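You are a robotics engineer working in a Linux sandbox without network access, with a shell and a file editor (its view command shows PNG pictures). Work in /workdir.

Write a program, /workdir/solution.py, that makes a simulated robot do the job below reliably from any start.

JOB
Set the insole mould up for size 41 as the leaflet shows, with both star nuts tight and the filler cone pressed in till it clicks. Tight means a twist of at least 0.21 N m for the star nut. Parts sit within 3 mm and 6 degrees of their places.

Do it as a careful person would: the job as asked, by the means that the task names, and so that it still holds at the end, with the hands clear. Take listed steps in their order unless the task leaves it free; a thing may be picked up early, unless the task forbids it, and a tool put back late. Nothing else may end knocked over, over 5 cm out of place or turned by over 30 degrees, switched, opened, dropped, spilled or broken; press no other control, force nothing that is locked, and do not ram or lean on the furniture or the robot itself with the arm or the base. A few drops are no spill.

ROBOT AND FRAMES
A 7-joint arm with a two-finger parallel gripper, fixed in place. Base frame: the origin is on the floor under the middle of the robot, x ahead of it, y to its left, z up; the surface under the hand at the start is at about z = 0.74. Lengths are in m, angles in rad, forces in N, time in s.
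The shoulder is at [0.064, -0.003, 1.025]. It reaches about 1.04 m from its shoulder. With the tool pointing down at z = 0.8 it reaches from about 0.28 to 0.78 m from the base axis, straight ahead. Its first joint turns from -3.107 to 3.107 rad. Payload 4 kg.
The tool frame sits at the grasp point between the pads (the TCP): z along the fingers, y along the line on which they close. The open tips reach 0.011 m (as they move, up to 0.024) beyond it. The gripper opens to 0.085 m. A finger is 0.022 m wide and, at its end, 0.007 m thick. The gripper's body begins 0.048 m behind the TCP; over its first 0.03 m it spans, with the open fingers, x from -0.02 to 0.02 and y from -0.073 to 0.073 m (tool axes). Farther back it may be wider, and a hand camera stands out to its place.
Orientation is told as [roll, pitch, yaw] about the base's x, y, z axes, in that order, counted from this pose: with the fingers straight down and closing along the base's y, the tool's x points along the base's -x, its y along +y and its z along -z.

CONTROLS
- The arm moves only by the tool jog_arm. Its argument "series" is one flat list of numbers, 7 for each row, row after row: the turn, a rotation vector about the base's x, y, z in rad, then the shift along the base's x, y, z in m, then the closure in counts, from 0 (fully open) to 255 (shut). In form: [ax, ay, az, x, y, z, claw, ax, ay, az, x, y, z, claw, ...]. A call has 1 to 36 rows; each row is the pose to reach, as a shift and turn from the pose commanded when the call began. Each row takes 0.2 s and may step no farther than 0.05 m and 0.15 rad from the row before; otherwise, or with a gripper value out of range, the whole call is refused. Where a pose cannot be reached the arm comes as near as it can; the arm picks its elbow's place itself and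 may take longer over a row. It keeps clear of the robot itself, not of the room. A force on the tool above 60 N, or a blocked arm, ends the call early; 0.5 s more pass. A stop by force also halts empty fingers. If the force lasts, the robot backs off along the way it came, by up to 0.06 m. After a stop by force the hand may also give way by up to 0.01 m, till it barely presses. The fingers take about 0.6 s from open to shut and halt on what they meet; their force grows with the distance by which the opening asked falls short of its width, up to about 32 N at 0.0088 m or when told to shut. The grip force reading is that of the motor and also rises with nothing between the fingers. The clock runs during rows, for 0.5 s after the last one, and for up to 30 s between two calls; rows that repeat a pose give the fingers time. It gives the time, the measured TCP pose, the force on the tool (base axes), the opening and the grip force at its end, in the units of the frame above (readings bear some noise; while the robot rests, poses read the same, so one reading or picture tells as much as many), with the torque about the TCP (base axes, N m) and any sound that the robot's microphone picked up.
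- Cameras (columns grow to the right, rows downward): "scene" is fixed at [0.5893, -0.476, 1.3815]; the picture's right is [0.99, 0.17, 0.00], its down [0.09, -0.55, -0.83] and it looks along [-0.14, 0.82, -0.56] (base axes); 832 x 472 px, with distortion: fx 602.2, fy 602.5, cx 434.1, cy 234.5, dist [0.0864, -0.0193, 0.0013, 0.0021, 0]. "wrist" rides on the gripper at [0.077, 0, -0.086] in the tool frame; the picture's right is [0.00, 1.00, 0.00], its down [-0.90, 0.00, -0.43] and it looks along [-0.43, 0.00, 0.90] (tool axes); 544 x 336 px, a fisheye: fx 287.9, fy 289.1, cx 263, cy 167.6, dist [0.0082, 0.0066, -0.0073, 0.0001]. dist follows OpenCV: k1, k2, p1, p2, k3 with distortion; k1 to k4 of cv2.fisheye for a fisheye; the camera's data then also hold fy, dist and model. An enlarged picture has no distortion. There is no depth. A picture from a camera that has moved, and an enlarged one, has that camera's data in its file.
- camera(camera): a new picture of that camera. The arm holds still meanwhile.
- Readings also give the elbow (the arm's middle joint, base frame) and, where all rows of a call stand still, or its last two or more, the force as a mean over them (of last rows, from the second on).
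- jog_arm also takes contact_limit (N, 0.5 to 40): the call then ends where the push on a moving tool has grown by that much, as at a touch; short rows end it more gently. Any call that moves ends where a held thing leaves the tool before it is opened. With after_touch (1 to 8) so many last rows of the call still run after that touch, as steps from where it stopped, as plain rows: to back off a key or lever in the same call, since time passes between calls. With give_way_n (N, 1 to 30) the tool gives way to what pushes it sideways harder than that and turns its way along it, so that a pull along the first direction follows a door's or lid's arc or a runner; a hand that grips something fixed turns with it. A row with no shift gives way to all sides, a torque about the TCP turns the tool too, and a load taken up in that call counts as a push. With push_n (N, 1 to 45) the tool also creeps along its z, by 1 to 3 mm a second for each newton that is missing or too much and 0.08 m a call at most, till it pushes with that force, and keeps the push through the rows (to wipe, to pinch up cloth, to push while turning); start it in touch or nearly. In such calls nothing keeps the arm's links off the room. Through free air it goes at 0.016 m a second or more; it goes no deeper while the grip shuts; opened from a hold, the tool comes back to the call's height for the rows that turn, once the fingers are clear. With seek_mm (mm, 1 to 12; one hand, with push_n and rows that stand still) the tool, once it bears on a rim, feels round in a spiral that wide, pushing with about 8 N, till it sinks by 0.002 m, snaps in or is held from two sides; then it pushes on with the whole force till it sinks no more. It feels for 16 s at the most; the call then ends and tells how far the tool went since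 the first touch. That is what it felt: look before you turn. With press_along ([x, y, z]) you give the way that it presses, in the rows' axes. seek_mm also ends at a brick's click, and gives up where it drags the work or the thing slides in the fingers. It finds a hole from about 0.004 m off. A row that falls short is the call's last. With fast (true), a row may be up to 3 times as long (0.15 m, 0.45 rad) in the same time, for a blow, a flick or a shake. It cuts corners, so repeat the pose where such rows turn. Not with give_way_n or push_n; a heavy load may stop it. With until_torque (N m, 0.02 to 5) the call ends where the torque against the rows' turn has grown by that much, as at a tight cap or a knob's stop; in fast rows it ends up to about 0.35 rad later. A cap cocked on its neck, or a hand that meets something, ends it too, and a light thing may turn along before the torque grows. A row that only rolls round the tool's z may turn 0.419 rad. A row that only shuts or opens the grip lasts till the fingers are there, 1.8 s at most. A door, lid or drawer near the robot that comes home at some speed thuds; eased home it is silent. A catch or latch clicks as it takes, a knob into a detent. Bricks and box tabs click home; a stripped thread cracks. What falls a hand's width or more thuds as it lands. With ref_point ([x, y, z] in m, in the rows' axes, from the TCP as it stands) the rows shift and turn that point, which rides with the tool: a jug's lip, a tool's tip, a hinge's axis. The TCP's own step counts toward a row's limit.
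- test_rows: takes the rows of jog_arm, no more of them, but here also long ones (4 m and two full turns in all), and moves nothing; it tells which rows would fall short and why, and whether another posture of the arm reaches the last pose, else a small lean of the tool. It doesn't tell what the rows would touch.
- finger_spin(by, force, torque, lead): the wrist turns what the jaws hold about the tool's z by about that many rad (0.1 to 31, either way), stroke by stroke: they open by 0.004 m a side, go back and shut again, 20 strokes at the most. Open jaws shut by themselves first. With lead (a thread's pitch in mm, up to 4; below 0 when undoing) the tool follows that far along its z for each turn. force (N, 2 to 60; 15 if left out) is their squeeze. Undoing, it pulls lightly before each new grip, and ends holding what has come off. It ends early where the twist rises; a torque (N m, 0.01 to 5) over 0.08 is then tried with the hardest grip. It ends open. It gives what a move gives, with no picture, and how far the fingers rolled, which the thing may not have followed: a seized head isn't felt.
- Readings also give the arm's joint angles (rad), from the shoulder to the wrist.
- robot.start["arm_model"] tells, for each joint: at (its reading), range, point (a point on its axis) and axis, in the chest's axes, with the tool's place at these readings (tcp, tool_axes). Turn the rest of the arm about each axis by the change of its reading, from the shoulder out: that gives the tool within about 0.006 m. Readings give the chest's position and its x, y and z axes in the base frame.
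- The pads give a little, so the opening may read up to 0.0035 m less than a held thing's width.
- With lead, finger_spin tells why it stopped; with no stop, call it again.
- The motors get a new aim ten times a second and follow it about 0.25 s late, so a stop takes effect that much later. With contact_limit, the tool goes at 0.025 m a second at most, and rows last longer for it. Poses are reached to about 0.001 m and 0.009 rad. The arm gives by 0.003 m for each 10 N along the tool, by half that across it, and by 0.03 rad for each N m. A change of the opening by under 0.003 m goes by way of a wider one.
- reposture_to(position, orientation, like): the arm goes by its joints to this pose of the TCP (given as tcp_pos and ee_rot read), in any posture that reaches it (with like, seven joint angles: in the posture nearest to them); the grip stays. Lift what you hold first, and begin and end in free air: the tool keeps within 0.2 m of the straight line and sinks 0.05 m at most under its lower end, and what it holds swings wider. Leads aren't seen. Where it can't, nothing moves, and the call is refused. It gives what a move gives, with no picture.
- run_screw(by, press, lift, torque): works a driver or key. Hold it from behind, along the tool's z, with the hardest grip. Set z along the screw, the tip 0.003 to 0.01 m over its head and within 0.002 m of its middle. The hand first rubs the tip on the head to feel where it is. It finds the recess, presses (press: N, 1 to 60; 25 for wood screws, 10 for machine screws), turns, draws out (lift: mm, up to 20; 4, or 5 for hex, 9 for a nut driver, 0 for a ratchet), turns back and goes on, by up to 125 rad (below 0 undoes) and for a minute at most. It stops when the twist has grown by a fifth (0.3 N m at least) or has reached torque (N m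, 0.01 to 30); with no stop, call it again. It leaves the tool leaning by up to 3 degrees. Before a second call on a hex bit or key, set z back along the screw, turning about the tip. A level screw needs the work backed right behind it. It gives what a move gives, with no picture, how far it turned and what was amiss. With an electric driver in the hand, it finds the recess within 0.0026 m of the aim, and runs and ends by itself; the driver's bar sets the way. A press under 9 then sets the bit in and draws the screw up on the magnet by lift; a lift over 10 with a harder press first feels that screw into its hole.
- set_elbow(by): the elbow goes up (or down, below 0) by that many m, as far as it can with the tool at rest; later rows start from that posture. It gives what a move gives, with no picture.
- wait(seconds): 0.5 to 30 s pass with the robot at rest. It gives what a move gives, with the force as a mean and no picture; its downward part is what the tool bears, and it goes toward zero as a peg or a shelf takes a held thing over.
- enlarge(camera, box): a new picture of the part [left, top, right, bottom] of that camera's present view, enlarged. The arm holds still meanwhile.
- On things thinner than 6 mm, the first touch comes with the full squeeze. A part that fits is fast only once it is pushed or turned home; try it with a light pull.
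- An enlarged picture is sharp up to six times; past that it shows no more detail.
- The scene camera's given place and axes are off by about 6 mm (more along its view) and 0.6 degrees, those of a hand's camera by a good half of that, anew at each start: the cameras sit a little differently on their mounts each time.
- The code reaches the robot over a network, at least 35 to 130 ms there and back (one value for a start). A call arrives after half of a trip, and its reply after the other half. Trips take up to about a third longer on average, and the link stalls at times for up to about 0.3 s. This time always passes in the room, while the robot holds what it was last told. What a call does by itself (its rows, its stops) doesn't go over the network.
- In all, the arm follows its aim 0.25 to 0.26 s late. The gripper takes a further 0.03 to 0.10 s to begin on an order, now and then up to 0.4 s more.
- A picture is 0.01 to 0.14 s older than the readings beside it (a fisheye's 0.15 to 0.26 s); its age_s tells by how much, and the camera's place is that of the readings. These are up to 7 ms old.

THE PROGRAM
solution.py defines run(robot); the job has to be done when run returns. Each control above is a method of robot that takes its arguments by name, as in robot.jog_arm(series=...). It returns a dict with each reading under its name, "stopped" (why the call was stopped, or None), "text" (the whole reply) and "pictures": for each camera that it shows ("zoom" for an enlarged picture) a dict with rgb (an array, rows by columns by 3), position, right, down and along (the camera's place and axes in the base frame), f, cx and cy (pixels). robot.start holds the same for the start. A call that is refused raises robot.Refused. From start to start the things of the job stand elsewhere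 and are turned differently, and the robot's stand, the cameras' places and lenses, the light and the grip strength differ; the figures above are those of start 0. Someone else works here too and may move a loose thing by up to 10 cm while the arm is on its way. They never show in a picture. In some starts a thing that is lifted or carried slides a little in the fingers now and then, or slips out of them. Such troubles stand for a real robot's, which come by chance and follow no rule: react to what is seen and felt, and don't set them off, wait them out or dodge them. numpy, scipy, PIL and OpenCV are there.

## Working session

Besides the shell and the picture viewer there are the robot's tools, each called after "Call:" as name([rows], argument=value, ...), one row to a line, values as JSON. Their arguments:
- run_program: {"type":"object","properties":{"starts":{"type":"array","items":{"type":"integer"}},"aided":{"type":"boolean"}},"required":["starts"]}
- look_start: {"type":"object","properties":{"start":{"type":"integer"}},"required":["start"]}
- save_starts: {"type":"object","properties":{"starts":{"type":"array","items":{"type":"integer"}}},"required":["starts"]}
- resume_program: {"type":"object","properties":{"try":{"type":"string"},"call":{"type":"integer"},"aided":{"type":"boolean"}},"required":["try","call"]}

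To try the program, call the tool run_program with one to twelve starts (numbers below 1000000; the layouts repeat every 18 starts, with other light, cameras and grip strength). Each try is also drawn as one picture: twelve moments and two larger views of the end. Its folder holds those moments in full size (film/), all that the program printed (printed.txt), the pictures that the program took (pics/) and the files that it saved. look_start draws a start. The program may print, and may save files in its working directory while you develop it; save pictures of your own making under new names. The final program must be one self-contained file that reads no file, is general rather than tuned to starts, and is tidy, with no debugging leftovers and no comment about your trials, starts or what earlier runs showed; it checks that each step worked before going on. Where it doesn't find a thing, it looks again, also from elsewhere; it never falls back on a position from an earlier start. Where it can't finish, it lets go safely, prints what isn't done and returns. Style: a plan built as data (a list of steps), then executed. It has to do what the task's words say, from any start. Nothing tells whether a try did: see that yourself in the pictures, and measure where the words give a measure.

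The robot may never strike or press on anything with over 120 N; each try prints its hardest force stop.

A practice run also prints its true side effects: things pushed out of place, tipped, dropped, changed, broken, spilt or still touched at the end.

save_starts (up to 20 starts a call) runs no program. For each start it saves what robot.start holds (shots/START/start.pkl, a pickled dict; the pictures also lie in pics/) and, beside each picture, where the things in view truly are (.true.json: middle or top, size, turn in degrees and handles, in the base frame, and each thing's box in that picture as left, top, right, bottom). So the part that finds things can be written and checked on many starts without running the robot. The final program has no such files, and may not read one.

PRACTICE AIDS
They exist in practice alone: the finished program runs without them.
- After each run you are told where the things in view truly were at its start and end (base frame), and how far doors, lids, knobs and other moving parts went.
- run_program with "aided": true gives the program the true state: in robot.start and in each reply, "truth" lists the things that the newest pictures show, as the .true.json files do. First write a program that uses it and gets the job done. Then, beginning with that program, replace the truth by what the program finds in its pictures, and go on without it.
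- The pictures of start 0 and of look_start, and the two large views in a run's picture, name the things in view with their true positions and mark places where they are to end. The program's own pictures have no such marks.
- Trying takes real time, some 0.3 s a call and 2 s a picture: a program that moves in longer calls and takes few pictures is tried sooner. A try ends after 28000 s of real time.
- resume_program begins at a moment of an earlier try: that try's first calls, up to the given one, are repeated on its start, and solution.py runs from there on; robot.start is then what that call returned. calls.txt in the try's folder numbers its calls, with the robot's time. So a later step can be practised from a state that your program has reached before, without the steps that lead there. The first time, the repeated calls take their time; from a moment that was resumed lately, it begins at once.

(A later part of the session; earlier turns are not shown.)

```bash
cd /workdir; python3 - <<'E'
import pickle,numpy as np,glob
np.set_printoptions(precision=1,suppress=True,linewidth=200)
for f in sorted(glob.glob('runs/013*/log.pkl')):
    s=pickle.load(open(f,'rb'))['sw']; print(f[9:16],s[:,0].max().round(2),s[:,1:].mean(0),s[:,1:].std(0),abs(s[:,1:]).max(0))
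print(s)
E
```

```text
start18 0.41 [-0.2  0.1 -0.4 -2.1 -0.9  0.3] [0.4 0.5 0.8 1.8 2.3 2.2] [0.9 0.9 2.  3.9 5.4 3.8]
start20 0.36 [-0.1 -0.7  0.2  1.  -1.6  0.6] [0.6 0.6 0.4 1.8 1.9 2.8] [1.3 1.9 1.1 5.3 3.8 4.9]
start21 0.35 [-0.1 -0.7  0.3  0.8 -0.1 -2.8] [0.9 0.7 1.1 2.3 2.8 2.9] [1.6 1.8 2.6 5.8 5.9 7.3]
start22 0.37 [-0.1  0.3 -0.2  2.  -0.5 -5. ] [1.2 1.4 1.1 1.6 2.4 2.8] [ 1.9  3.   2.4  5.3  4.2 10.3]
start23 0.37 [ 0.1  0.6 -0.6 -1.5  1.   1. ] [0.9 0.9 1.3 2.1 2.2 2.2] [1.6 2.2 3.  4.5 5.8 6. ]
start25 0.4 [ 0.8 -0.5  0.4  0.4  0.1  2.4] [1.2 0.9 1.4 1.7 2.1 2.5] [3.2 2.2 2.9 3.7 4.4 6.8]
start26 0.33 [ 0.7  0.2  0.4 -0.4 -0.6  2.1] [1.5 0.7 1.1 2.2 2.3 2.3] [3.6 1.6 2.5 5.4 5.3 5.3]
start27 0.43 [-0.3  0.4  0.1 -1.4  4.1 -2.7] [1.1 1.1 1.2 2.3 2.5 2.2] [2.6 2.  2.  5.9 9.9 6.1]
start28 0.36 [ 0.8  0.2 -0.7 -3.   4.2  1.5] [1.4 1.4 1.7 2.9 2.6 2.1] [3.2 3.1 2.7 7.9 8.5 4.2]
start32 0.38 [-0.8  0.1 -0.2  3.1 -0.9 -0.6] [1.2 1.1 1.1 1.6 2.7 2.3] [2.6 2.  2.2 5.6 4.9 4.8]
start34 0.37 [ 0.3 -0.1  0.5 -4.3 -1.1 -0.1] [1.  1.  1.3 2.5 2.  1.9] [1.8 2.8 2.9 8.1 5.6 3.9]
start35 0.32 [ 0.3  0.4 -0.1  1.9 -0.1  1.8] [1.8 1.7 1.4 2.7 2.5 2.6] [4.  4.3 3.  6.2 5.8 6.1]
[[ 0.1  1.4 -0.  -1.5  6.1 -0.3  3.7]
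 [ 0.2  1.2  4.3 -0.7  4.4  0.5  1.7]
 [ 0.3  1.4 -0.3 -1.4 -1.6 -1.   1.7]
 [ 0.3  2.4  1.7 -0.6  3.8  1.4 -1.5]
 [ 0.3  2.2 -2.5  2.3 -1.7  3.2  4.1]
 [ 0.2  0.5  0.7  2.4  1.6 -2.4 -0.5]
 [ 0.2 -0.1  0.6 -0.4  2.7  4.2 -1.6]
 [ 0.2 -0.3  3.4 -0.7  6.2  1.6  2.9]
 [ 0.3 -1.2 -0.6 -0.1 -1.8 -1.1  4.7]
 [ 0.1 -2.9 -0.1 -3.   1.2 -1.6 -2.1]
 [ 0.2 -0.5  0.5  1.7  0.2  3.   6.1]
 [ 0.1 -4.  -0.  -0.5  5.4 -1.6  4.2]
 [ 0.2  2.6 -0.5  0.2 -0.1 -2.   0.5]
 [ 0.1  0.1 -2.   1.2  1.6 -5.8 -0.8]
 [ 0.1  1.4  0.9 -0.1 -0.1  1.   3.7]]
```

```bash
cd /workdir; ls; ls src dev runs; wc -l src/* dev/*.py; cat src/10_geometry.py
```

```text
dev
pics
runs
shots
solution.py
src
start0
dev:
b1.py
b2.py
b3.py
b4.py
base.py
e1.py
e2.py
e3.py
e4.py
e5.py
e6.py
e7.py
e8.py
g1.py
geo.py
mont.py
tab.py
v

runs:
002_start16
003_start16
004_start16
005_start16
006_start12
007_start0
008_start0
008_start3
009_start19
009_start21
009_start24
010_start24
012_start19
012_start24
012_start31
012_start33
013_start18
013_start20
013_start21
013_start22
013_start23
013_start25
013_start26
013_start27
013_start28
013_start32
013_start34
013_start35

src:
10_geometry.py
20_things.py
30_arm.py
40_camera.py
  153 src/10_geometry.py
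    2 src/20_things.py
  191 src/30_arm.py
   82 src/40_camera.py
   12 dev/b1.py
   36 dev/b2.py
   43 dev/b3.py
   41 dev/b4.py
   70 dev/base.py
   16 dev/e1.py
   13 dev/e2.py
   16 dev/e3.py
   16 dev/e4.py
   23 dev/e5.py
   15 dev/e6.py
   32 dev/e7.py
   12 dev/e8.py
   11 dev/g1.py
   43 dev/geo.py
   15 dev/mont.py
   12 dev/tab.py
  854 total
"""Set the insole mould up for size 41, in the order of the leaflet.

The hand camera surveys the bench and is calibrated on the mould. Each part is
then found, gripped, measured in the fingers, put in by feel and checked.
Lengths are in m, angles in rad; poses are 4 x 4 matrices in the base frame.
"""
import itertools
import re
from dataclasses import dataclass, field
from functools import cached_property, lru_cache

import cv2
import numpy as np
from scipy import ndimage
from scipy.spatial.transform import Rotation

MM = 0.001
DEG = np.pi / 180
BENCH_Z = 0.74
X, Y, Z = np.eye(3)


class Setback(Exception):
    """A step went wrong in a way that a new attempt may put right."""


class GiveUp(Exception):
    """A step cannot be finished."""


# ---------------------------------------------------------------- geometry

def turn(vector):
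    return cv2.Rodrigues(np.array(vector, float))[0]


def rotvec(matrix):
    return Rotation.from_matrix(matrix[:3, :3]).as_rotvec()


def pose(position=(0, 0, 0), rotation=None):
    result = np.eye(4)
    result[:3, 3] = position
    if rotation is not None:
        result[:3, :3] = rotation
    return result


def flat_pose(x, y, z, yaw=0.0):
    return pose((x, y, z), turn(Z * yaw))


def inverse(frame):
    return pose(-frame[:3, 3] @ frame[:3, :3], frame[:3, :3].T)


def carry(frame, points):
    return np.asarray(points) @ frame[:3, :3].T + frame[:3, 3]


def shifted(frame, shift):
    return pose(frame[:3, 3] + shift, frame[:3, :3])


def unit(vector):
    return vector / (np.linalg.norm(vector, axis=-1, keepdims=True) + 1e-12)


def length(vector):
    return float(np.linalg.norm(vector))


def angle_between(a, b):
    return float(np.arccos(np.clip(unit(a) @ unit(b), -1, 1)))


def cross(a, b):
    return np.array([a[1] * b[2] - a[2] * b[1], a[2] * b[0] - a[0] * b[2], a[0] * b[1] - a[1] * b[0]])


def angle_about(a, b, axis):
    """The signed angle from a to b, both square to the axis."""
    return float(np.arctan2(cross(a, b) @ axis, a @ b))


def turn_onto(a, b):
    """The shortest rotation that takes direction a to direction b."""
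    return turn(unit(cross(a, b)) * angle_between(a, b))


def heading(vector):
    return float(np.arctan2(vector[1], vector[0]))


def level(angle):
    return np.array([np.cos(angle), np.sin(angle), 0.0])


def outline(corners, radius, step=2 * MM):
    """Points and outward normals round a convex polygon grown by radius."""
    corners = np.array(corners, float)
    if len(corners) == 1:
        count = max(16, 4 * round(np.pi * radius / step / 2))
        angles = np.arange(count) * 2 * np.pi / count
        normals = np.c_[np.cos(angles), np.sin(angles)]
        return corners + radius * normals, normals
    points, normals = [], []
    for a, b, c in zip(corners, np.roll(corners, -1, 0), np.roll(corners, -2, 0)):
        first, second = heading(b - a) - np.pi / 2, heading(c - b) - np.pi / 2
        count = max(1, round(length(b - a) / step))
        for share in (np.arange(count) + 0.5) / count:
            normals.append(level(first)[:2])
            points.append(a + (b - a) * share + radius * normals[-1])
        sweep = (second - first) % (2 * np.pi)
        for share in np.linspace(0, 1, max(4, round(sweep * radius / step) + 1)):
            normals.append(level(first + sweep * share)[:2])
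            points.append(b + radius * normals[-1])
    return np.array(points), np.array(normals)


def rectangle(long, wide, radius):
    """Corners and radius of a rounded rectangle, as outline takes them."""
    x, y = long / 2 - radius, wide / 2 - radius
    return [(-x, -y), (x, -y), (x, y), (-x, y)], radius


def circle(radius):
    return [(0.0, 0.0)], radius


def at_height(points, z):
    return np.c_[points, np.full(len(points), z)]


def box_distance(points, half, radius=0.0):
    """Signed distance to a box round the origin whose upright edges are rounded."""
    corner = np.abs(points[:, :2]) - (np.array(half[:2]) - radius)
    side = np.hypot(*np.maximum(corner, 0).T) + np.minimum(corner.max(1), 0) - radius
    cap = np.abs(points[:, 2]) - half[2]
    return np.hypot(np.maximum(side, 0), np.maximum(cap, 0)) + np.minimum(np.maximum(side, cap), 0)


def depth_inside(points, polygon):
    """Distance of points from the edge of a polygon, above 0 inside it."""
    edges = np.roll(polygon, -1, 0) - polygon
    offsets = points[:, None] - polygon
    along = np.clip((offsets * edges).sum(2) / (edges ** 2).sum(1), 0, 1)
    distance = np.linalg.norm(offsets - along[..., None] * edges, axis=2).min(1)
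    share = offsets[..., 1] / (edges[:, 1] + 1e-12)
    crossings = ((share >= 0) & (share < 1) & (offsets[..., 0] < share * edges[:, 0])).sum(1)
    return np.where(crossings % 2 == 1, distance, -distance)
```

```bash
cd /workdir; cat src/30_arm.py src/40_camera.py; cat dev/e7.py
```

```text
# ---------------------------------------------------------------- hand and arm

HAND_DOWN = np.diag([-1.0, 1.0, -1.0])
FULL_OPENING = 85 * MM
OPENING_BY_COUNTS = ((0, 40, 80, 120, 160, 200, 240, 255),
                     (85.2, 72.5, 58.2, 45.3, 31.5, 18.2, 5.1, 0.0))
SHUT = 255


def counts(opening):
    claw, width = OPENING_BY_COUNTS
    return float(np.interp(-opening / MM, -np.array(width), claw))


def tip_reach(opening):
    """How far the finger tips stand beyond the TCP."""
    return np.sqrt((57.5 * MM) ** 2 - (opening / 2 - 5.5 * MM) ** 2) - 33 * MM


def hand_down(yaw):
    return turn(Z * yaw) @ HAND_DOWN


def loft(low, high, step):
    """Points on the skin of a body between two rectangles (x0, x1, y0, y1, z), given in mm."""
    low, high = np.array(low, float), np.array(high, float)
    points = []
    for share in np.linspace(0, 1, 2 + int(abs(high[4] - low[4]) / step)):
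        x0, x1, y0, y1, z = low + (high - low) * share
        xs = np.linspace(x0, x1, 2 + int((x1 - x0) / step))
        ys = np.linspace(y0, y1, 2 + int((y1 - y0) / step))
        points += [(x, y, z) for x in xs for y in ys if share == 0 or x in (x0, x1) or y in (y0, y1)]
    return np.array(points) * MM


@lru_cache(maxsize=None)
def hand_skin(opening_mm):
    """Points on the hand in the tool frame, and the room that each should keep."""
    pad, tip = opening_mm / 2, tip_reach(opening_mm * MM) / MM
    knuckle = 62 + 11 * opening_mm / 85
    finger = [(loft((-11, 11, pad, pad + 7, tip), (-11, 11, pad, pad + 7, tip - 38), 6), 0),
              (loft((-7.5, 7.5, pad + 8, pad + 12, tip - 6), (-8, 8, pad + 8, pad + 14, tip - 38), 8), 0),
              (loft((-14, 14, pad, pad + 14, tip - 38), (-18, 18, pad, pad + 30, tip - 48), 9), 2),
              (loft((-18, 18, pad, pad + 31, tip - 52), (-19, 19, 20, knuckle, tip - 92), 12), 3)]
    pieces = finger + [(points * (1, -1, 1), room) for points, room in finger]
    pieces += [(loft((-56, -30, -17, 17, -82), (-56, -30, -17, 17, -122), 14), 8),
               (loft((64, 92, -16, 16, -80), (45, 100, -16, 16, -115), 14), 8),
               (loft((40, 78, -43, 43, -136), (40, 78, -43, 43, -172), 22), 8)]
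    ring = outline(*circle(46 * MM), 18 * MM)[0]
    pieces += [(at_height(ring * (0.85 if z > -140 else 1), z * MM), 8) for z in range(-100, -350, -30)]
    return (np.vstack([points for points, _ in pieces]),
            np.concatenate([np.full(len(points), room * MM) for points, room in pieces]))


class Reach:
    """What the arm can reach with its elbow up."""

    def __init__(self, start):
        model = start["arm_model"]
        points = np.array(model["point"]) + start["chest position"]
        self.shoulder = np.array([points[0, 0], points[0, 1], points[1, 2]])
        self.upper = length(points[3] - points[1])
        self.fore = length(points[5] - points[3])
        self.hand = length(np.array(model["tcp"]) + start["chest position"] - points[5])

    def azimuth(self, point):
        return heading(point - self.shoulder)

    def radius(self, point):
        return length((point - self.shoulder)[:2])

    def spare(self, tool):
        """How much farther the wrist could go out."""
        wrist = tool[:3, 3] - self.hand * tool[:3, 2] - self.shoulder
        return self.upper + self.fore - 8 * MM - length(wrist)

    def joints(self, tool):
        """The seven joint angles for a pose within reach."""
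        axis = tool[:3, 2]
        wrist = tool[:3, 3] - self.hand * axis - self.shoulder
        span, out = length(wrist), unit(wrist)
        along = min((span ** 2 + self.upper ** 2 - self.fore ** 2) / (2 * span), self.upper)
        elbow = along * out + np.sqrt(self.upper ** 2 - along ** 2) * unit(Z - out[2] * out)
        forearm, left = unit(wrist - elbow), level(heading(wrist) + np.pi / 2)
        hinge = unit(cross(forearm, axis))
        return np.array([heading(wrist), angle_about(Z, elbow, left), 0, angle_between(elbow, forearm),
                         angle_about(left, hinge, -forearm), angle_between(forearm, axis),
                         angle_about(-hinge, tool[:3, 1], -axis)])

    def slack(self, tool):
        """About the angle by which the tightest joint is inside its useful range."""
        spare = 12 * self.spare(tool)
        if spare <= 0:
            return spare
        _, _, _, fold, twist, bend, roll = self.joints(tool)
        return min(spare, 2.4 - fold, 1.7 - abs(twist), 1.98 - bend, bend - 0.3, 2.92 - abs(roll))

    def split(self, tool):
        """A pose as azimuth, radius, height, roll and lean, which blend without passing a joint's end."""
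        azimuth = self.azimuth(tool[:3, 3])
        local = turn(-Z * azimuth) @ tool[:3, :3]
        lean = turn_onto(-Z, local[:, 2])
        roll = heading(-(lean.T @ local)[:, 0]) % (2 * np.pi)
        return np.r_[azimuth, self.radius(tool[:3, 3]), tool[2, 3], roll, rotvec(lean)[:2]]

    def join(self, azimuth, radius, height, roll, lean_side, lean_in):
        position = self.shoulder * (1, 1, 0) + radius * level(azimuth) + height * Z
        return pose(position, turn(Z * azimuth) @ turn([lean_side, lean_in, 0]) @ hand_down(roll))

    def arc(self, start, end, step):
        a, b = self.split(start), self.split(end)
        span = np.abs(b - a)
        travel = length([span[0] * max(a[1], b[1]), span[1], span[2]])
        count = int(1 + max(travel / step, (abs(b[0] - a[0] + b[3] - a[3]) + length(span[4:])) / (3.2 * step)))
        return [self.join(*(a + (b - a) * k / count)) for k in range(1, count + 1)]


def line(start, end, step):
    shift, swing = end[:3, 3] - start[:3, 3], rotvec(end @ inverse(start))
    count = int(1 + max(length(shift) / step, length(swing) / 0.12))
    return [pose(start[:3, 3] + shift * k / count, turn(swing * k / count) @ start[:3, :3])
            for k in range(1, count + 1)]


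class Arm:
    """The robot's controls, with poses in place of rows."""

    def __init__(self, robot):
        self.robot = robot
        self.claw = 0.0
        self.note(robot.start)
        self.aim = self.tool

    def note(self, reply):
        self.reply = reply
        self.tool = pose(reply["tcp_pos"], Rotation.from_euler("xyz", reply["ee_rot"]).as_matrix() @ HAND_DOWN)
        self.width = reply["width"]
        self.force = np.array(reply["contact_force"])
        return reply

    @property
    def position(self):
        return self.tool[:3, 3]

    def rows(self, rows, **options):
        series = [float(value) for row in rows for value in row]
        return self.note(self.robot.jog_arm(series=series, **options))

    def follow(self, path, rest=0, **options):
        """Go through the poses; tells whether the arm got to the last one."""
        path = list(path) + [path[-1]] * rest
        while path:
            rows = []
            while path and len(rows) < 36:
                swing = rotvec(path[0] @ inverse(self.aim))
                if rows and length(swing) > 2.8:
                    break
                last = path.pop(0)
                rows.append([*swing, *(last[:3, 3] - self.aim[:3, 3]), self.claw])
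            reply = self.rows(rows, **options)
            if reply["stopped"] or "out of reach" in reply["text"]:
                self.aim = self.tool
                return False
            self.aim = last
        return True

    def straight(self, target, step=20 * MM, rest=0, **options):
        return self.follow(line(self.aim, target, step), rest, **options)

    def shift(self, offset, step=20 * MM, rest=0, **options):
        return self.straight(shifted(self.aim, offset), step, rest, **options)

    def reposture(self, target, joints):
        orientation = Rotation.from_matrix(target[:3, :3] @ HAND_DOWN).as_euler("xyz")
        self.note(self.robot.reposture_to(position=target[:3, 3].tolist(), orientation=orientation.tolist(),
                                          like=joints.tolist()))
        self.wait()
        self.aim = self.tool

    def grip(self, claw):
        self.claw = claw
        self.rows([[0] * 6 + [claw]])

    def open_to(self, opening):
        if abs(counts(opening) - self.claw) > 1:
            self.grip(counts(opening))

    def wait(self, seconds=0.5):
        return self.note(self.robot.wait(seconds=seconds))


# ---------------------------------------------------------------- pictures

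def camera_frame(picture):
    u, _, vt = np.linalg.svd(np.c_[picture["right"], picture["down"], picture["along"]])
    return pose(picture["position"], u @ vt)


class Mount:
    """How a camera truly sits, relative to where it is said to sit."""

    def __init__(self):
        self.error = np.eye(4)


class View:
    """A picture with its camera's geometry."""

    def __init__(self, picture, mount, tool=None, opening=FULL_OPENING):
        self.rgb = np.asarray(picture["rgb"])
        self.stated = camera_frame(picture)
        self.mount, self.tool, self.opening = mount, tool, opening
        self.focal = np.array([picture["f"], picture.get("fy", picture["f"])])
        self.centre = np.array([picture["cx"], picture["cy"]])
        self.model = picture.get("model")
        self.dist = np.array(picture.get("dist", np.zeros(5)), float)
        self.size = np.array(self.rgb.shape[1::-1])

    @property
    def frame(self):
        return self.stated @ self.mount.error

    @property
    def eye(self):
        return self.frame[:3, 3]

    def pixels(self, local):
        """Pixels of points given in the camera's own frame."""
        xy, z, k = local[..., :2], local[..., 2:], self.dist
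        if self.model == "fisheye":
            radius = np.linalg.norm(xy, axis=-1, keepdims=True) + 1e-12
            angle = np.minimum(np.arctan2(radius, z), 1.4)
            xy = xy / radius * angle * (1 + np.polyval(np.r_[k[3::-1], 0], angle ** 2))
        else:
            xy = np.clip(xy / np.maximum(z, 1e-3), -2.5, 2.5)
            if self.model:
                square = np.minimum((xy ** 2).sum(-1, keepdims=True), 2)
                xy = xy * (1 + k[0] * square + k[1] * square ** 2)
        return self.centre + self.focal * xy

    def project(self, points):
        return self.pixels(carry(inverse(self.frame), points))

    def rays(self, pixels):
        goal = (np.asarray(pixels, float) - self.centre) / self.focal
        guess = goal.copy()
        for _ in range(6):
            if self.model == "fisheye":
                angle = np.linalg.norm(guess, axis=-1, keepdims=True)
                local = np.concatenate([unit(guess) * np.sin(angle), np.cos(angle)], -1)
            else:
                local = np.concatenate([guess, np.ones_like(guess[..., :1])], -1)
            guess = guess + goal - (self.pixels(local) - self.centre) / self.focal
        return unit(local) @ self.frame[:3, :3].T

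    def on_level(self, pixels, z):
        rays = self.rays(pixels)
        return self.eye + rays * (z - self.eye[2]) / np.minimum(rays[..., 2:], -1e-3)

    def scale(self, point):
        """Pixels for each metre at that point."""
        return self.focal[0] / length(point - self.eye)

    def inside(self, pixels, border=0):
        return ((pixels >= border) & (pixels <= self.size - 1 - border)).all(-1)

    def sample(self, image, pixels):
        pixels = np.asarray(pixels, np.float32)
        grid = pixels if pixels.ndim == 3 else pixels.reshape(-1, 1, 2)
        values = cv2.remap(image, grid, None, cv2.INTER_LINEAR)
        return values.reshape(pixels.shape[:-1] + image.shape[2:])


import pickle
def run(robot):
    arm=Arm(robot); reach=Reach(robot.start); log=dict(survey=[],close=[],truth=robot.start['truth'],start=robot.start); np.set_printoptions(precision=2,suppress=True)
    CAM=inverse(arm.tool)@camera_frame(robot.start['pictures']['wrist'])
    lens=View(robot.start['pictures']['wrist'],Mount()); sw=[]
    def swivel():
        w=arm.position-reach.hand*arm.tool[:3,2]-reach.shoulder; e=np.array(arm.reply['elbow'])-reach.shoulder; o=unit(w)
        return angle_between(e-(e@o)*o,Z-o[2]*o)
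    def go(T,rest=2):
        ok=arm.follow(reach.arc(arm.aim,T,.04),rest); sw.append([swivel(),*(arm.position-T[:3,3])*1e3,*rotvec(arm.tool@inverse(T))*1e3])
        if not ok: print(reach.slack(T),arm.reply['text'])
    for az in (8,30,52,74,96):
        T=reach.join(az*DEG-.12,.52,1.03,-np.pi/2%(2*np.pi),.25,-.1)
        if az==8:
            arm.reposture(T,reach.joints(T))
        else: go(T)
        log['survey'].append((arm.tool,robot.camera(camera='wrist')['pictures']['wrist']))
    things=[t for t in robot.start['truth'] if t['name'] in('heel core','arch core','gold size plug','ball core','toe core','star nut','filler cone','clear mould plate','insole mould')]+[t for t in robot.start['truth'] if t['name']=='guide pin'][:1]
    things.sort(key=lambda t:heading(t['centre']),reverse=True)
    for t in things:
        c=np.array(t['centre']); az=reach.azimuth(c); big=t['size'][0]>.1; d=.3 if big else .2; best=[]
        for lean in (0,.15,.3,.45,.6):
            for off in (0,.15,.3,.45):
                R=reach.join(az,0,0,4.9,0,-lean)[:3,:3]; u=unit(Z-np.tan(off)*level(az)+(.4 if big else .2)*level(az+np.pi/2))
                T=pose(c+d*u-R@CAM[:3,3],R); px=lens.pixels(carry(inverse(T@CAM),c))
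                if reach.slack(T)>.1 and 60<px[1]<200 and 130<px[0]<400: best.append((lean*.5+off,T,px))
        if not best: print('no view',t['name']); continue
        _,T,px=min(best,key=lambda b:b[0]); go(T)
        h=(.16 if big else .04)/d*288; box=[max(0,px[0]-h),max(0,px[1]-h),min(544,px[0]+h),min(336,px[1]+h)]
        log['close'].append((t,arm.tool,robot.enlarge(camera='wrist',box=[int(b) for b in box])['pictures']['zoom']))
    log['sw']=np.array(sw)
    pickle.dump(log,open('log.pkl','wb'))
```

View /workdir/start0/pics/000_scene.png

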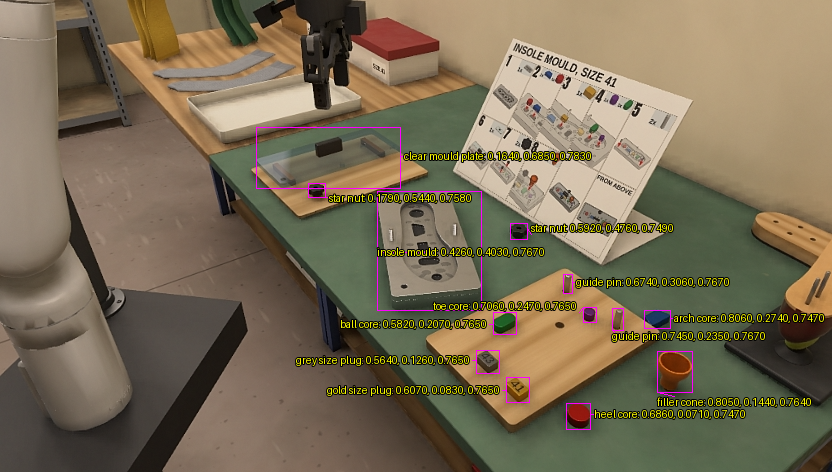

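```bash
cd /workdir; cat dev/geo.py dev/b1.py dev/b4.py dev/mont.py dev/e8.py; ls runs/004_start16 runs/005_start16; cat shots/16/pics/000_scene.true.json | head -c 3000
```

```text
import numpy as np, cv2, pickle
from scipy.spatial.transform import Rotation as Rot
from scipy.optimize import least_squares
from scipy import ndimage as ndi
def campose(p,he):
    A=np.c_[p['right'],p['down'],p['along']]; u,_,vt=np.linalg.svd(A); A=u@vt
    return np.array(p['position'])+A@he[:3], A@Rot.from_rotvec(he[3:6]).as_matrix()
def proj(p,he,P):
    c,A=campose(p,he); d=(P-c)@A
    return np.stack([p['cx']+p['f']*d[...,0]/d[...,2],p['cy']+p['f']*d[...,1]/d[...,2]],-1)
def back(p,he,uv,z):
    c,A=campose(p,he); d=np.c_[(uv[:,0]-p['cx'])/p['f'],(uv[:,1]-p['cy'])/p['f'],np.ones(len(uv))]@A.T
    return c+d*((z-c[2])/d[:,2])[:,None]
def ortho(p,he,c,yaw,z,hx,hy,res):
    X,Y=np.meshgrid(np.arange(-hx,hx+res/2,res),np.arange(hy,-hy-res/2,-res))
    P=np.stack([c[0]+X*np.cos(yaw)-Y*np.sin(yaw),c[1]+X*np.sin(yaw)+Y*np.cos(yaw),X*0+z],-1)
    uv=proj(p,he,P).astype(np.float32)
    return cv2.remap(p['rgb'],uv[...,0],uv[...,1],cv2.INTER_LINEAR)
def rpoly(core,r,n=48):
    """points and normals round a convex polygon (ccw) grown by r"""
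    core=np.array(core,float); P=[];N=[]
    if len(core)==1:
        a=np.arange(n)*2*np.pi/n; N=np.c_[np.cos(a),np.sin(a)]; return core[0]+r*N,N
    m=len(core)
    for i in range(m):
        a,b,c=core[i],core[(i+1)%m],core[(i+2)%m]
        t=(b-a)/np.linalg.norm(b-a); n1=np.array([t[1],-t[0]]); t2=(c-b)/np.linalg.norm(c-b); n2=np.array([t2[1],-t2[0]])
        for s in (np.arange(n//6)+.5)/(n//6): P.append(a+(b-a)*s+r*n1);N.append(n1)
        a1=np.arctan2(n1[1],n1[0]); da=(np.arctan2(n2[1],n2[0])-a1)%(2*np.pi)
        for s in (np.arange(4)+.5)/4:
            v=np.array([np.cos(a1+da*s),np.sin(a1+da*s)]); P.append(b+r*v);N.append(v)
    return np.array(P),np.array(N)
def rect(w,h,r,c=(0,0)): return [(c[0]+sx*(w/2-r),c[1]+sy*(h/2-r)) for sx,sy in((-1,-1),(1,-1),(1,1),(-1,1))],r
def edges(img,u,n,rng,pol=1):
    s=np.arange(-rng,rng+.01,.5); q=(u[:,None]+n[:,None]*s[None,:,None]).astype(np.float32)
    ok=(q>=1).all((1,2))&(q[...,0]<img.shape[1]-2).all(1)&(q[...,1]<img.shape[0]-2).all(1)
    v=cv2.remap(img,q[...,0],q[...,1],cv2.INTER_LINEAR)
    g=ndi.gaussian_filter1d(v,1.5,axis=1,order=1)*2
    g=abs(g) if pol is None else g*pol
    if g.ndim==3: g=np.linalg.norm(g,axis=2)
    k=np.clip(g.argmax(1),1,len(s)-2); i=np.arange(len(u)); a,b,c=g[i,k-1],g[i,k],g[i,k+1]
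    off=s[k]+.5*np.clip(.5*(a-c)/np.minimum(a-2*b+c,-1e-6),-1,1)
    return u+n*off[:,None],ok&(k>1)&(k<len(s)-2),b
import sys; sys.path.insert(0,'dev')
from geo import *
L=pickle.load(open('runs/004_start16/log.pkl','rb'))
V=[p for _,_,p in L[:16] if 'dist' not in p]
for _,_,p in L[:4]: print(p['position'],p['along'],p['age_s'])
c=np.array([.471,.425]);yaw=np.radians(-42)
he=np.zeros(6)
o=[ortho(p,he,c,yaw,.762,.16,.08,.0002) for p in V[6:9]]
im=np.max(o,0)
for x in range(-150,151,50): cv2.line(im,(800+x*5,0),(800+x*5,800),(255,0,0),1)
for y in range(-50,51,50): cv2.line(im,(0,400-y*5),(1600,400-y*5),(255,0,0),1)
cv2.imwrite('dev/v/a.png',im[...,::-1])
import sys; sys.path.insert(0,'dev')
from geo import *
np.set_printoptions(precision=2,suppress=True,linewidth=200)
L=pickle.load(open('runs/006_start12/log.pkl','rb'))
V=[p for _,_,p in L if 'dist' not in p]
G=[cv2.cvtColor(p['rgb'],cv2.COLOR_RGB2GRAY).astype(np.float32) for p in V]
P0=dict(hx=0,hy=0,hz=0,ra=0,rb=0,rc=0,x=467,y=359,yaw=-45,zf=762,zt=770,zs=794,W=310,H=144,Rr=8,
 hex=-95.5,hey=0,her=14.3,ax=-39.5,ay=-3.6,aw1=18,aw2=11,ah=8,ar=3,gx=14,gy=-3,gw=27,gh=19,gr=2,bx=59,by=0.6,bw=21,bh=37,br=8.5,tx=104,ty=7,tr=8.8,p1x=-133,p1y=-50,p2x=133,p2y=-50,pr=5.7,s1x=0,s1y=58,s2x=0,s2y=-58,sr=3.4,fs=0,du=0,dv=0,fy=0,k1=0)
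K=list(P0)
import os
USE=np.array(eval(os.environ['USE']))
def proj(p,he,P):
    c,A=campose(p,he); d=(P-c)@A; e=he[6:]*USE; x=d[...,0]/d[...,2]; y=d[...,1]/d[...,2]; f=p['f']*(1+e[0]/100+e[4]/100*(x*x+y*y))
    return np.stack([p['cx']+e[1]+f*x,p['cy']+e[2]+f*(1+e[3]/100)*y],-1)
def model(x):
    d=dict(zip(K,x)); g=type('o',(),d)
    S=[([(g.hex,g.hey)],g.her,g.zf,1),([(g.ax-g.aw1,g.ay-g.ah),(g.ax+g.aw1,g.ay-g.ah),(g.ax+g.aw2,g.ay+g.ah),(g.ax-g.aw2,g.ay+g.ah)],g.ar,g.zf,1),(*rect(g.gw,g.gh,g.gr,(g.gx,g.gy)),g.zf,1),(*rect(g.bw,g.bh,g.br,(g.bx,g.by)),g.zf,1),([(g.tx,g.ty)],g.tr,g.zf,1),([(g.p1x,g.p1y)],g.pr,g.zt,1),([(g.p2x,g.p2y)],g.pr,g.zt,1),([(g.s1x,g.s1y)],g.sr,g.zs,-1),([(g.s2x,g.s2y)],g.sr,g.zs,-1),(*rect(g.W,g.H,g.Rr),g.zt,-1)]
    R=Rot.from_euler('z',g.yaw,degrees=True).as_matrix(); P=[];N=[];pol=[];idx=[]
    for j,(core,r,z,po) in enumerate(S):
        p,n=rpoly(core,r,48 if j<9 else 240); P.append((np.c_[p,p[:,0]*0+z]@R.T+[g.x,g.y,0])/1e3); N.append(np.c_[n,n[:,0]*0]@R.T); pol+=[po]*len(p); idx+=[j]*len(p)
    return np.vstack(P),np.vstack(N),np.array(pol),np.array(idx),np.r_[x[:3]/1e3,np.radians(x[3:6]),g.fs,g.du,g.dv,g.fy,g.k1]
x=np.array(list(P0.values()),float); x0=x.copy()
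for it,rng in enumerate((25,15,8,8,8,5,4,3,3)):
    P,N,pol,idx,he=model(x); obs=[]
    for p,g in zip(V,G):
        u=proj(p,he,P); T=np.cross([0,0,1],N); t=proj(p,he,P+T*1e-4)-u; n=np.c_[t[:,1],-t[:,0]]; n/=np.linalg.norm(n,axis=1)[:,None]
        n*=np.sign(((proj(p,he,P+N*1e-4)-u)*n).sum(1))[:,None]
        e,ok,st=edges(g,u,n,rng,pol[:,None]); ok&=st>5
        if it<3: ok&=(idx!=7)&(idx!=8)
        obs.append((e,n,ok))
    free=[i for i,k in enumerate(K) if it>0 or k in('hx','hy','hz','ra','rb','rc','x','y','yaw','zf','zt')]
    def res(y):
        xx=x.copy(); xx[free]=y; P,N,_,_,he=model(xx)
        return np.concatenate([((proj(p,he,P[ok])-e[ok])*n[ok]).sum(1) for p,(e,n,ok) in zip(V,obs)]+[(xx-x0)*.02])
    r=least_squares(res,x[free],loss='soft_l1',f_scale=.5); x[free]=r.x
    if it==8: print(it,np.median(abs(r.fun)),len(r.fun))
print({k:round(float(v),2) for k,v in zip(K,x)})
P,N,pol,idx,he=model(x)
for p,(e,n,ok) in zip(V,obs):
    d=((proj(p,he,P[ok])-e[ok])*n[ok]).sum(1); s=np.linalg.lstsq(n[ok][abs(d)<2],d[abs(d)<2],rcond=None)[0]; print(s,end=' ')

import sys,cv2,numpy as np,glob
# mont.py out cols size files...
out,cols,size=sys.argv[1],int(sys.argv[2]),int(sys.argv[3]); fs=sys.argv[4:]
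ims=[]
for f in fs:
    i=cv2.imread(f); s=size/i.shape[1]; i=cv2.resize(i,None,fx=s,fy=s,interpolation=cv2.INTER_AREA if s<1 else cv2.INTER_CUBIC)
    lab='/'.join(f.replace('/pics','').replace('.png','').split('/')[-2:])
    cv2.putText(i,lab,(3,12),0,.4,(0,255,255),1); ims.append(i)
rows=[]
for k in range(0,len(ims),cols):
    r=ims[k:k+cols]; H=max(i.shape[0] for i in r)
    r=[cv2.copyMakeBorder(i,0,H-i.shape[0],0,size-i.shape[1],0) for i in r]
    r+= [np.zeros((H,size,3),np.uint8)]*(cols-len(r))
    rows.append(np.hstack(r))
cv2.imwrite(out,np.vstack(rows))
def run(robot):
    arm=Arm(robot); reach=Reach(robot.start); np.set_printoptions(precision=2,suppress=True)
    def st(tag):
        w=arm.position-reach.hand*arm.tool[:3,2]-reach.shoulder; e=np.array(arm.reply['elbow'])-reach.shoulder; o=unit(w)
        print(tag,arm.reply['clock'],np.array(arm.reply['joint angles']),'swivel',round(angle_between(e-(e@o)*o,Z-o[2]*o),2),arm.reply['stopped'],arm.position*1e3)
    st('start')
    for az in (102,80,58,36,14):
        T=reach.join(az*DEG-.12,.52,1.03,-np.pi/2%(2*np.pi),.25,-.1); arm.follow(reach.arc(arm.tool,T,.04)); st(az)
        if az in (102,58,14): arm.note(robot.set_elbow(by=.2)); st('elbow'); print(arm.reply['text'][-200:])
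    for az,r,roll in ((45,.55,1),(10,.7,5.5),(80,.6,3),(45,.55,.4),(45,.55,5.9)):
        T=reach.join(az*DEG,r,.86,roll,0,0); arm.follow(reach.arc(arm.tool,T,.04)); st((az,r,roll))
        arm.note(robot.set_elbow(by=.2)); st('elbow')
runs/004_start16:
calls.txt
film
film.png
log.pkl
pics
printed.txt
solution.py

runs/005_start16:
calls.txt
film
film.png
log.pkl
pics
printed.txt
solution.py
{"time_s": 0.0, "things": [{"name": "insole mould", "centre": [0.471, 0.425, 0.767], "size": [0.31, 0.144, 0.054], "yaw": -42.0, "tilt": 0, "foot_top_z": [0.74, 0.794], "box": [427, 166, 574, 308]}, {"name": "heel core", "centre": [0.783, 0.173, 0.747], "size": [0.028, 0.028, 0.014], "yaw": 66.0, "tilt": 180, "foot_top_z": [0.74, 0.754], "box": [626, 410, 651, 435]}, {"name": "arch core", "centre": [0.757, 0.324, 0.747], "size": [0.042, 0.021, 0.014], "yaw": 169.0, "tilt": 0, "foot_top_z": [0.74, 0.754], "box": [631, 319, 661, 344]}, {"name": "gold size plug", "centre": [0.607, 0.083, 0.765], "size": [0.026, 0.018, 0.014], "yaw": -45.0, "tilt": 0, "foot_top_z": [0.758, 0.772], "box": [480, 401, 501, 427]}, {"name": "ball core", "centre": [0.582, 0.207, 0.765], "size": [0.02, 0.036, 0.014], "yaw": -45.0, "tilt": 0, "foot_top_z": [0.758, 0.772], "box": [494, 328, 520, 348]}, {"name": "toe core", "centre": [0.486, 0.222, 0.747], "size": [0.017, 0.017, 0.014], "yaw": 121.0, "tilt": 0, "foot_top_z": [0.74, 0.754], "box": [447, 308, 458, 322]}, {"name": "guide pin", "centre": [0.674, 0.306, 0.767], "size": [0.01, 0.01, 0.045], "yaw": 135.0, "tilt": 0, "foot_top_z": [0.745, 0.79], "box": [583, 301, 593, 320]}, {"name": "guide pin", "centre": [0.745, 0.235, 0.767], "size": [0.01, 0.01, 0.045], "yaw": 135.0, "tilt": 0, "foot_top_z": [0.745, 0.79], "box": [618, 354, 631, 374]}, {"name": "clear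 mould plate", "centre": [0.183, 0.667, 0.783], "size": [0.29, 0.136, 0.04], "yaw": 49.0, "tilt": 0, "foot_top_z": [0.763, 0.803], "box": [343, 88, 487, 149]}, {"name": "star nut", "centre": [0.386, 0.272, 0.749], "size": [0.032, 0.028, 0.019], "yaw": -36.0, "tilt": 0, "foot_top_z": [0.74, 0.759], "box": [401, 261, 421, 280]}, {"name": "star nut", "centre": [0.308, 0.403, 0.749], "size": [0.032, 0.028, 0.019], "yaw": 164.0, "tilt": 0, "foot_top_z": [0.74, 0.759], "box": [399, 202, 417, 218]}, {"name": "filler cone", "centre": [0.577, 0.493, 0.764], "size": [0.04, 0.038, 0.049], "yaw": 47.0, "tilt": 0, "foot_top_z": [0.74, 0.789], "box": [554, 203, 577, 232]}, {"name": "grey size plug", "centre": [0.564, 0.126, 0.765], "size": [0.026, 0.018, 0.014], "yaw": -45.0, "tilt": 0, "foot_top_z": [0.758, 0.772], "box": [464, 364, 483, 388]}, {"name": "mould parts board", "centre": [0.639, 0.2, 0.749], "size": [0.19, 0.29, 0.018], "yaw": -45.0, "tilt": 0, "foot_top_z": [0.74, 0.758], "box": [427, 289, 668, 456]}]}
```

```bash
cd /workdir; cat > dev/v1.py <<'E'
import sys; sys.path.insert(0,'dev')
from geo import *
L=pickle.load(open('runs/004_start16/log.pkl','rb'))
for i,(p,R,pic) in enumerate(L[16:]):
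    print(i,np.round(pic['position'],3),np.round(pic['along'],2),pic['rgb'].shape,pic['f'],'dist' in pic)
    cv2.imwrite(f'dev/v/pl{i:02d}.png',pic['rgb'][...,::-1])
E
python3 dev/v1.py; python3 dev/mont.py dev/v/a.png 4 400 dev/v/pl*.png
```

```text
0 [0.216 0.631 1.034] [-0.3   0.3  -0.91] (336, 544, 3) 287.9 True
1 [0.216 0.631 1.034] [-0.3   0.3  -0.91] (544, 544, 3) 756.3 False
2 [0.216 0.631 1.034] [-0.3   0.3  -0.91] (544, 544, 3) 844.4 False
3 [0.216 0.631 1.034] [-0.3   0.3  -0.91] (544, 544, 3) 780.0 False
4 [0.219 0.704 1.034] [-0.3  -0.31 -0.9 ] (336, 544, 3) 287.9 True
5 [0.219 0.704 1.034] [-0.3  -0.31 -0.9 ] (544, 544, 3) 1034.5 False
6 [0.219 0.704 1.034] [-0.3  -0.31 -0.9 ] (544, 544, 3) 844.4 False
7 [0.219 0.704 1.034] [-0.3  -0.31 -0.9 ] (544, 544, 3) 822.2 False
8 [0.149 0.7   1.034] [ 0.3  -0.31 -0.9 ] (336, 544, 3) 287.9 True
9 [0.149 0.7   1.034] [ 0.3  -0.31 -0.9 ] (544, 544, 3) 778.0 False
10 [0.149 0.7   1.034] [ 0.3  -0.31 -0.9 ] (544, 544, 3) 835.7 False
11 [0.149 0.7   1.034] [ 0.3  -0.31 -0.9 ] (544, 544, 3) 740.2 False
12 [0.148 0.629 1.034] [ 0.3   0.31 -0.9 ] (336, 544, 3) 287.9 True
13 [0.148 0.629 1.034] [ 0.3   0.31 -0.9 ] (544, 544, 3) 822.2 False
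14 [0.148 0.629 1.034] [ 0.3   0.31 -0.9 ] (544, 544, 3) 839.2 False
15 [0.148 0.629 1.034] [ 0.3   0.31 -0.9 ] (544, 544, 3) 1033.7 False
```

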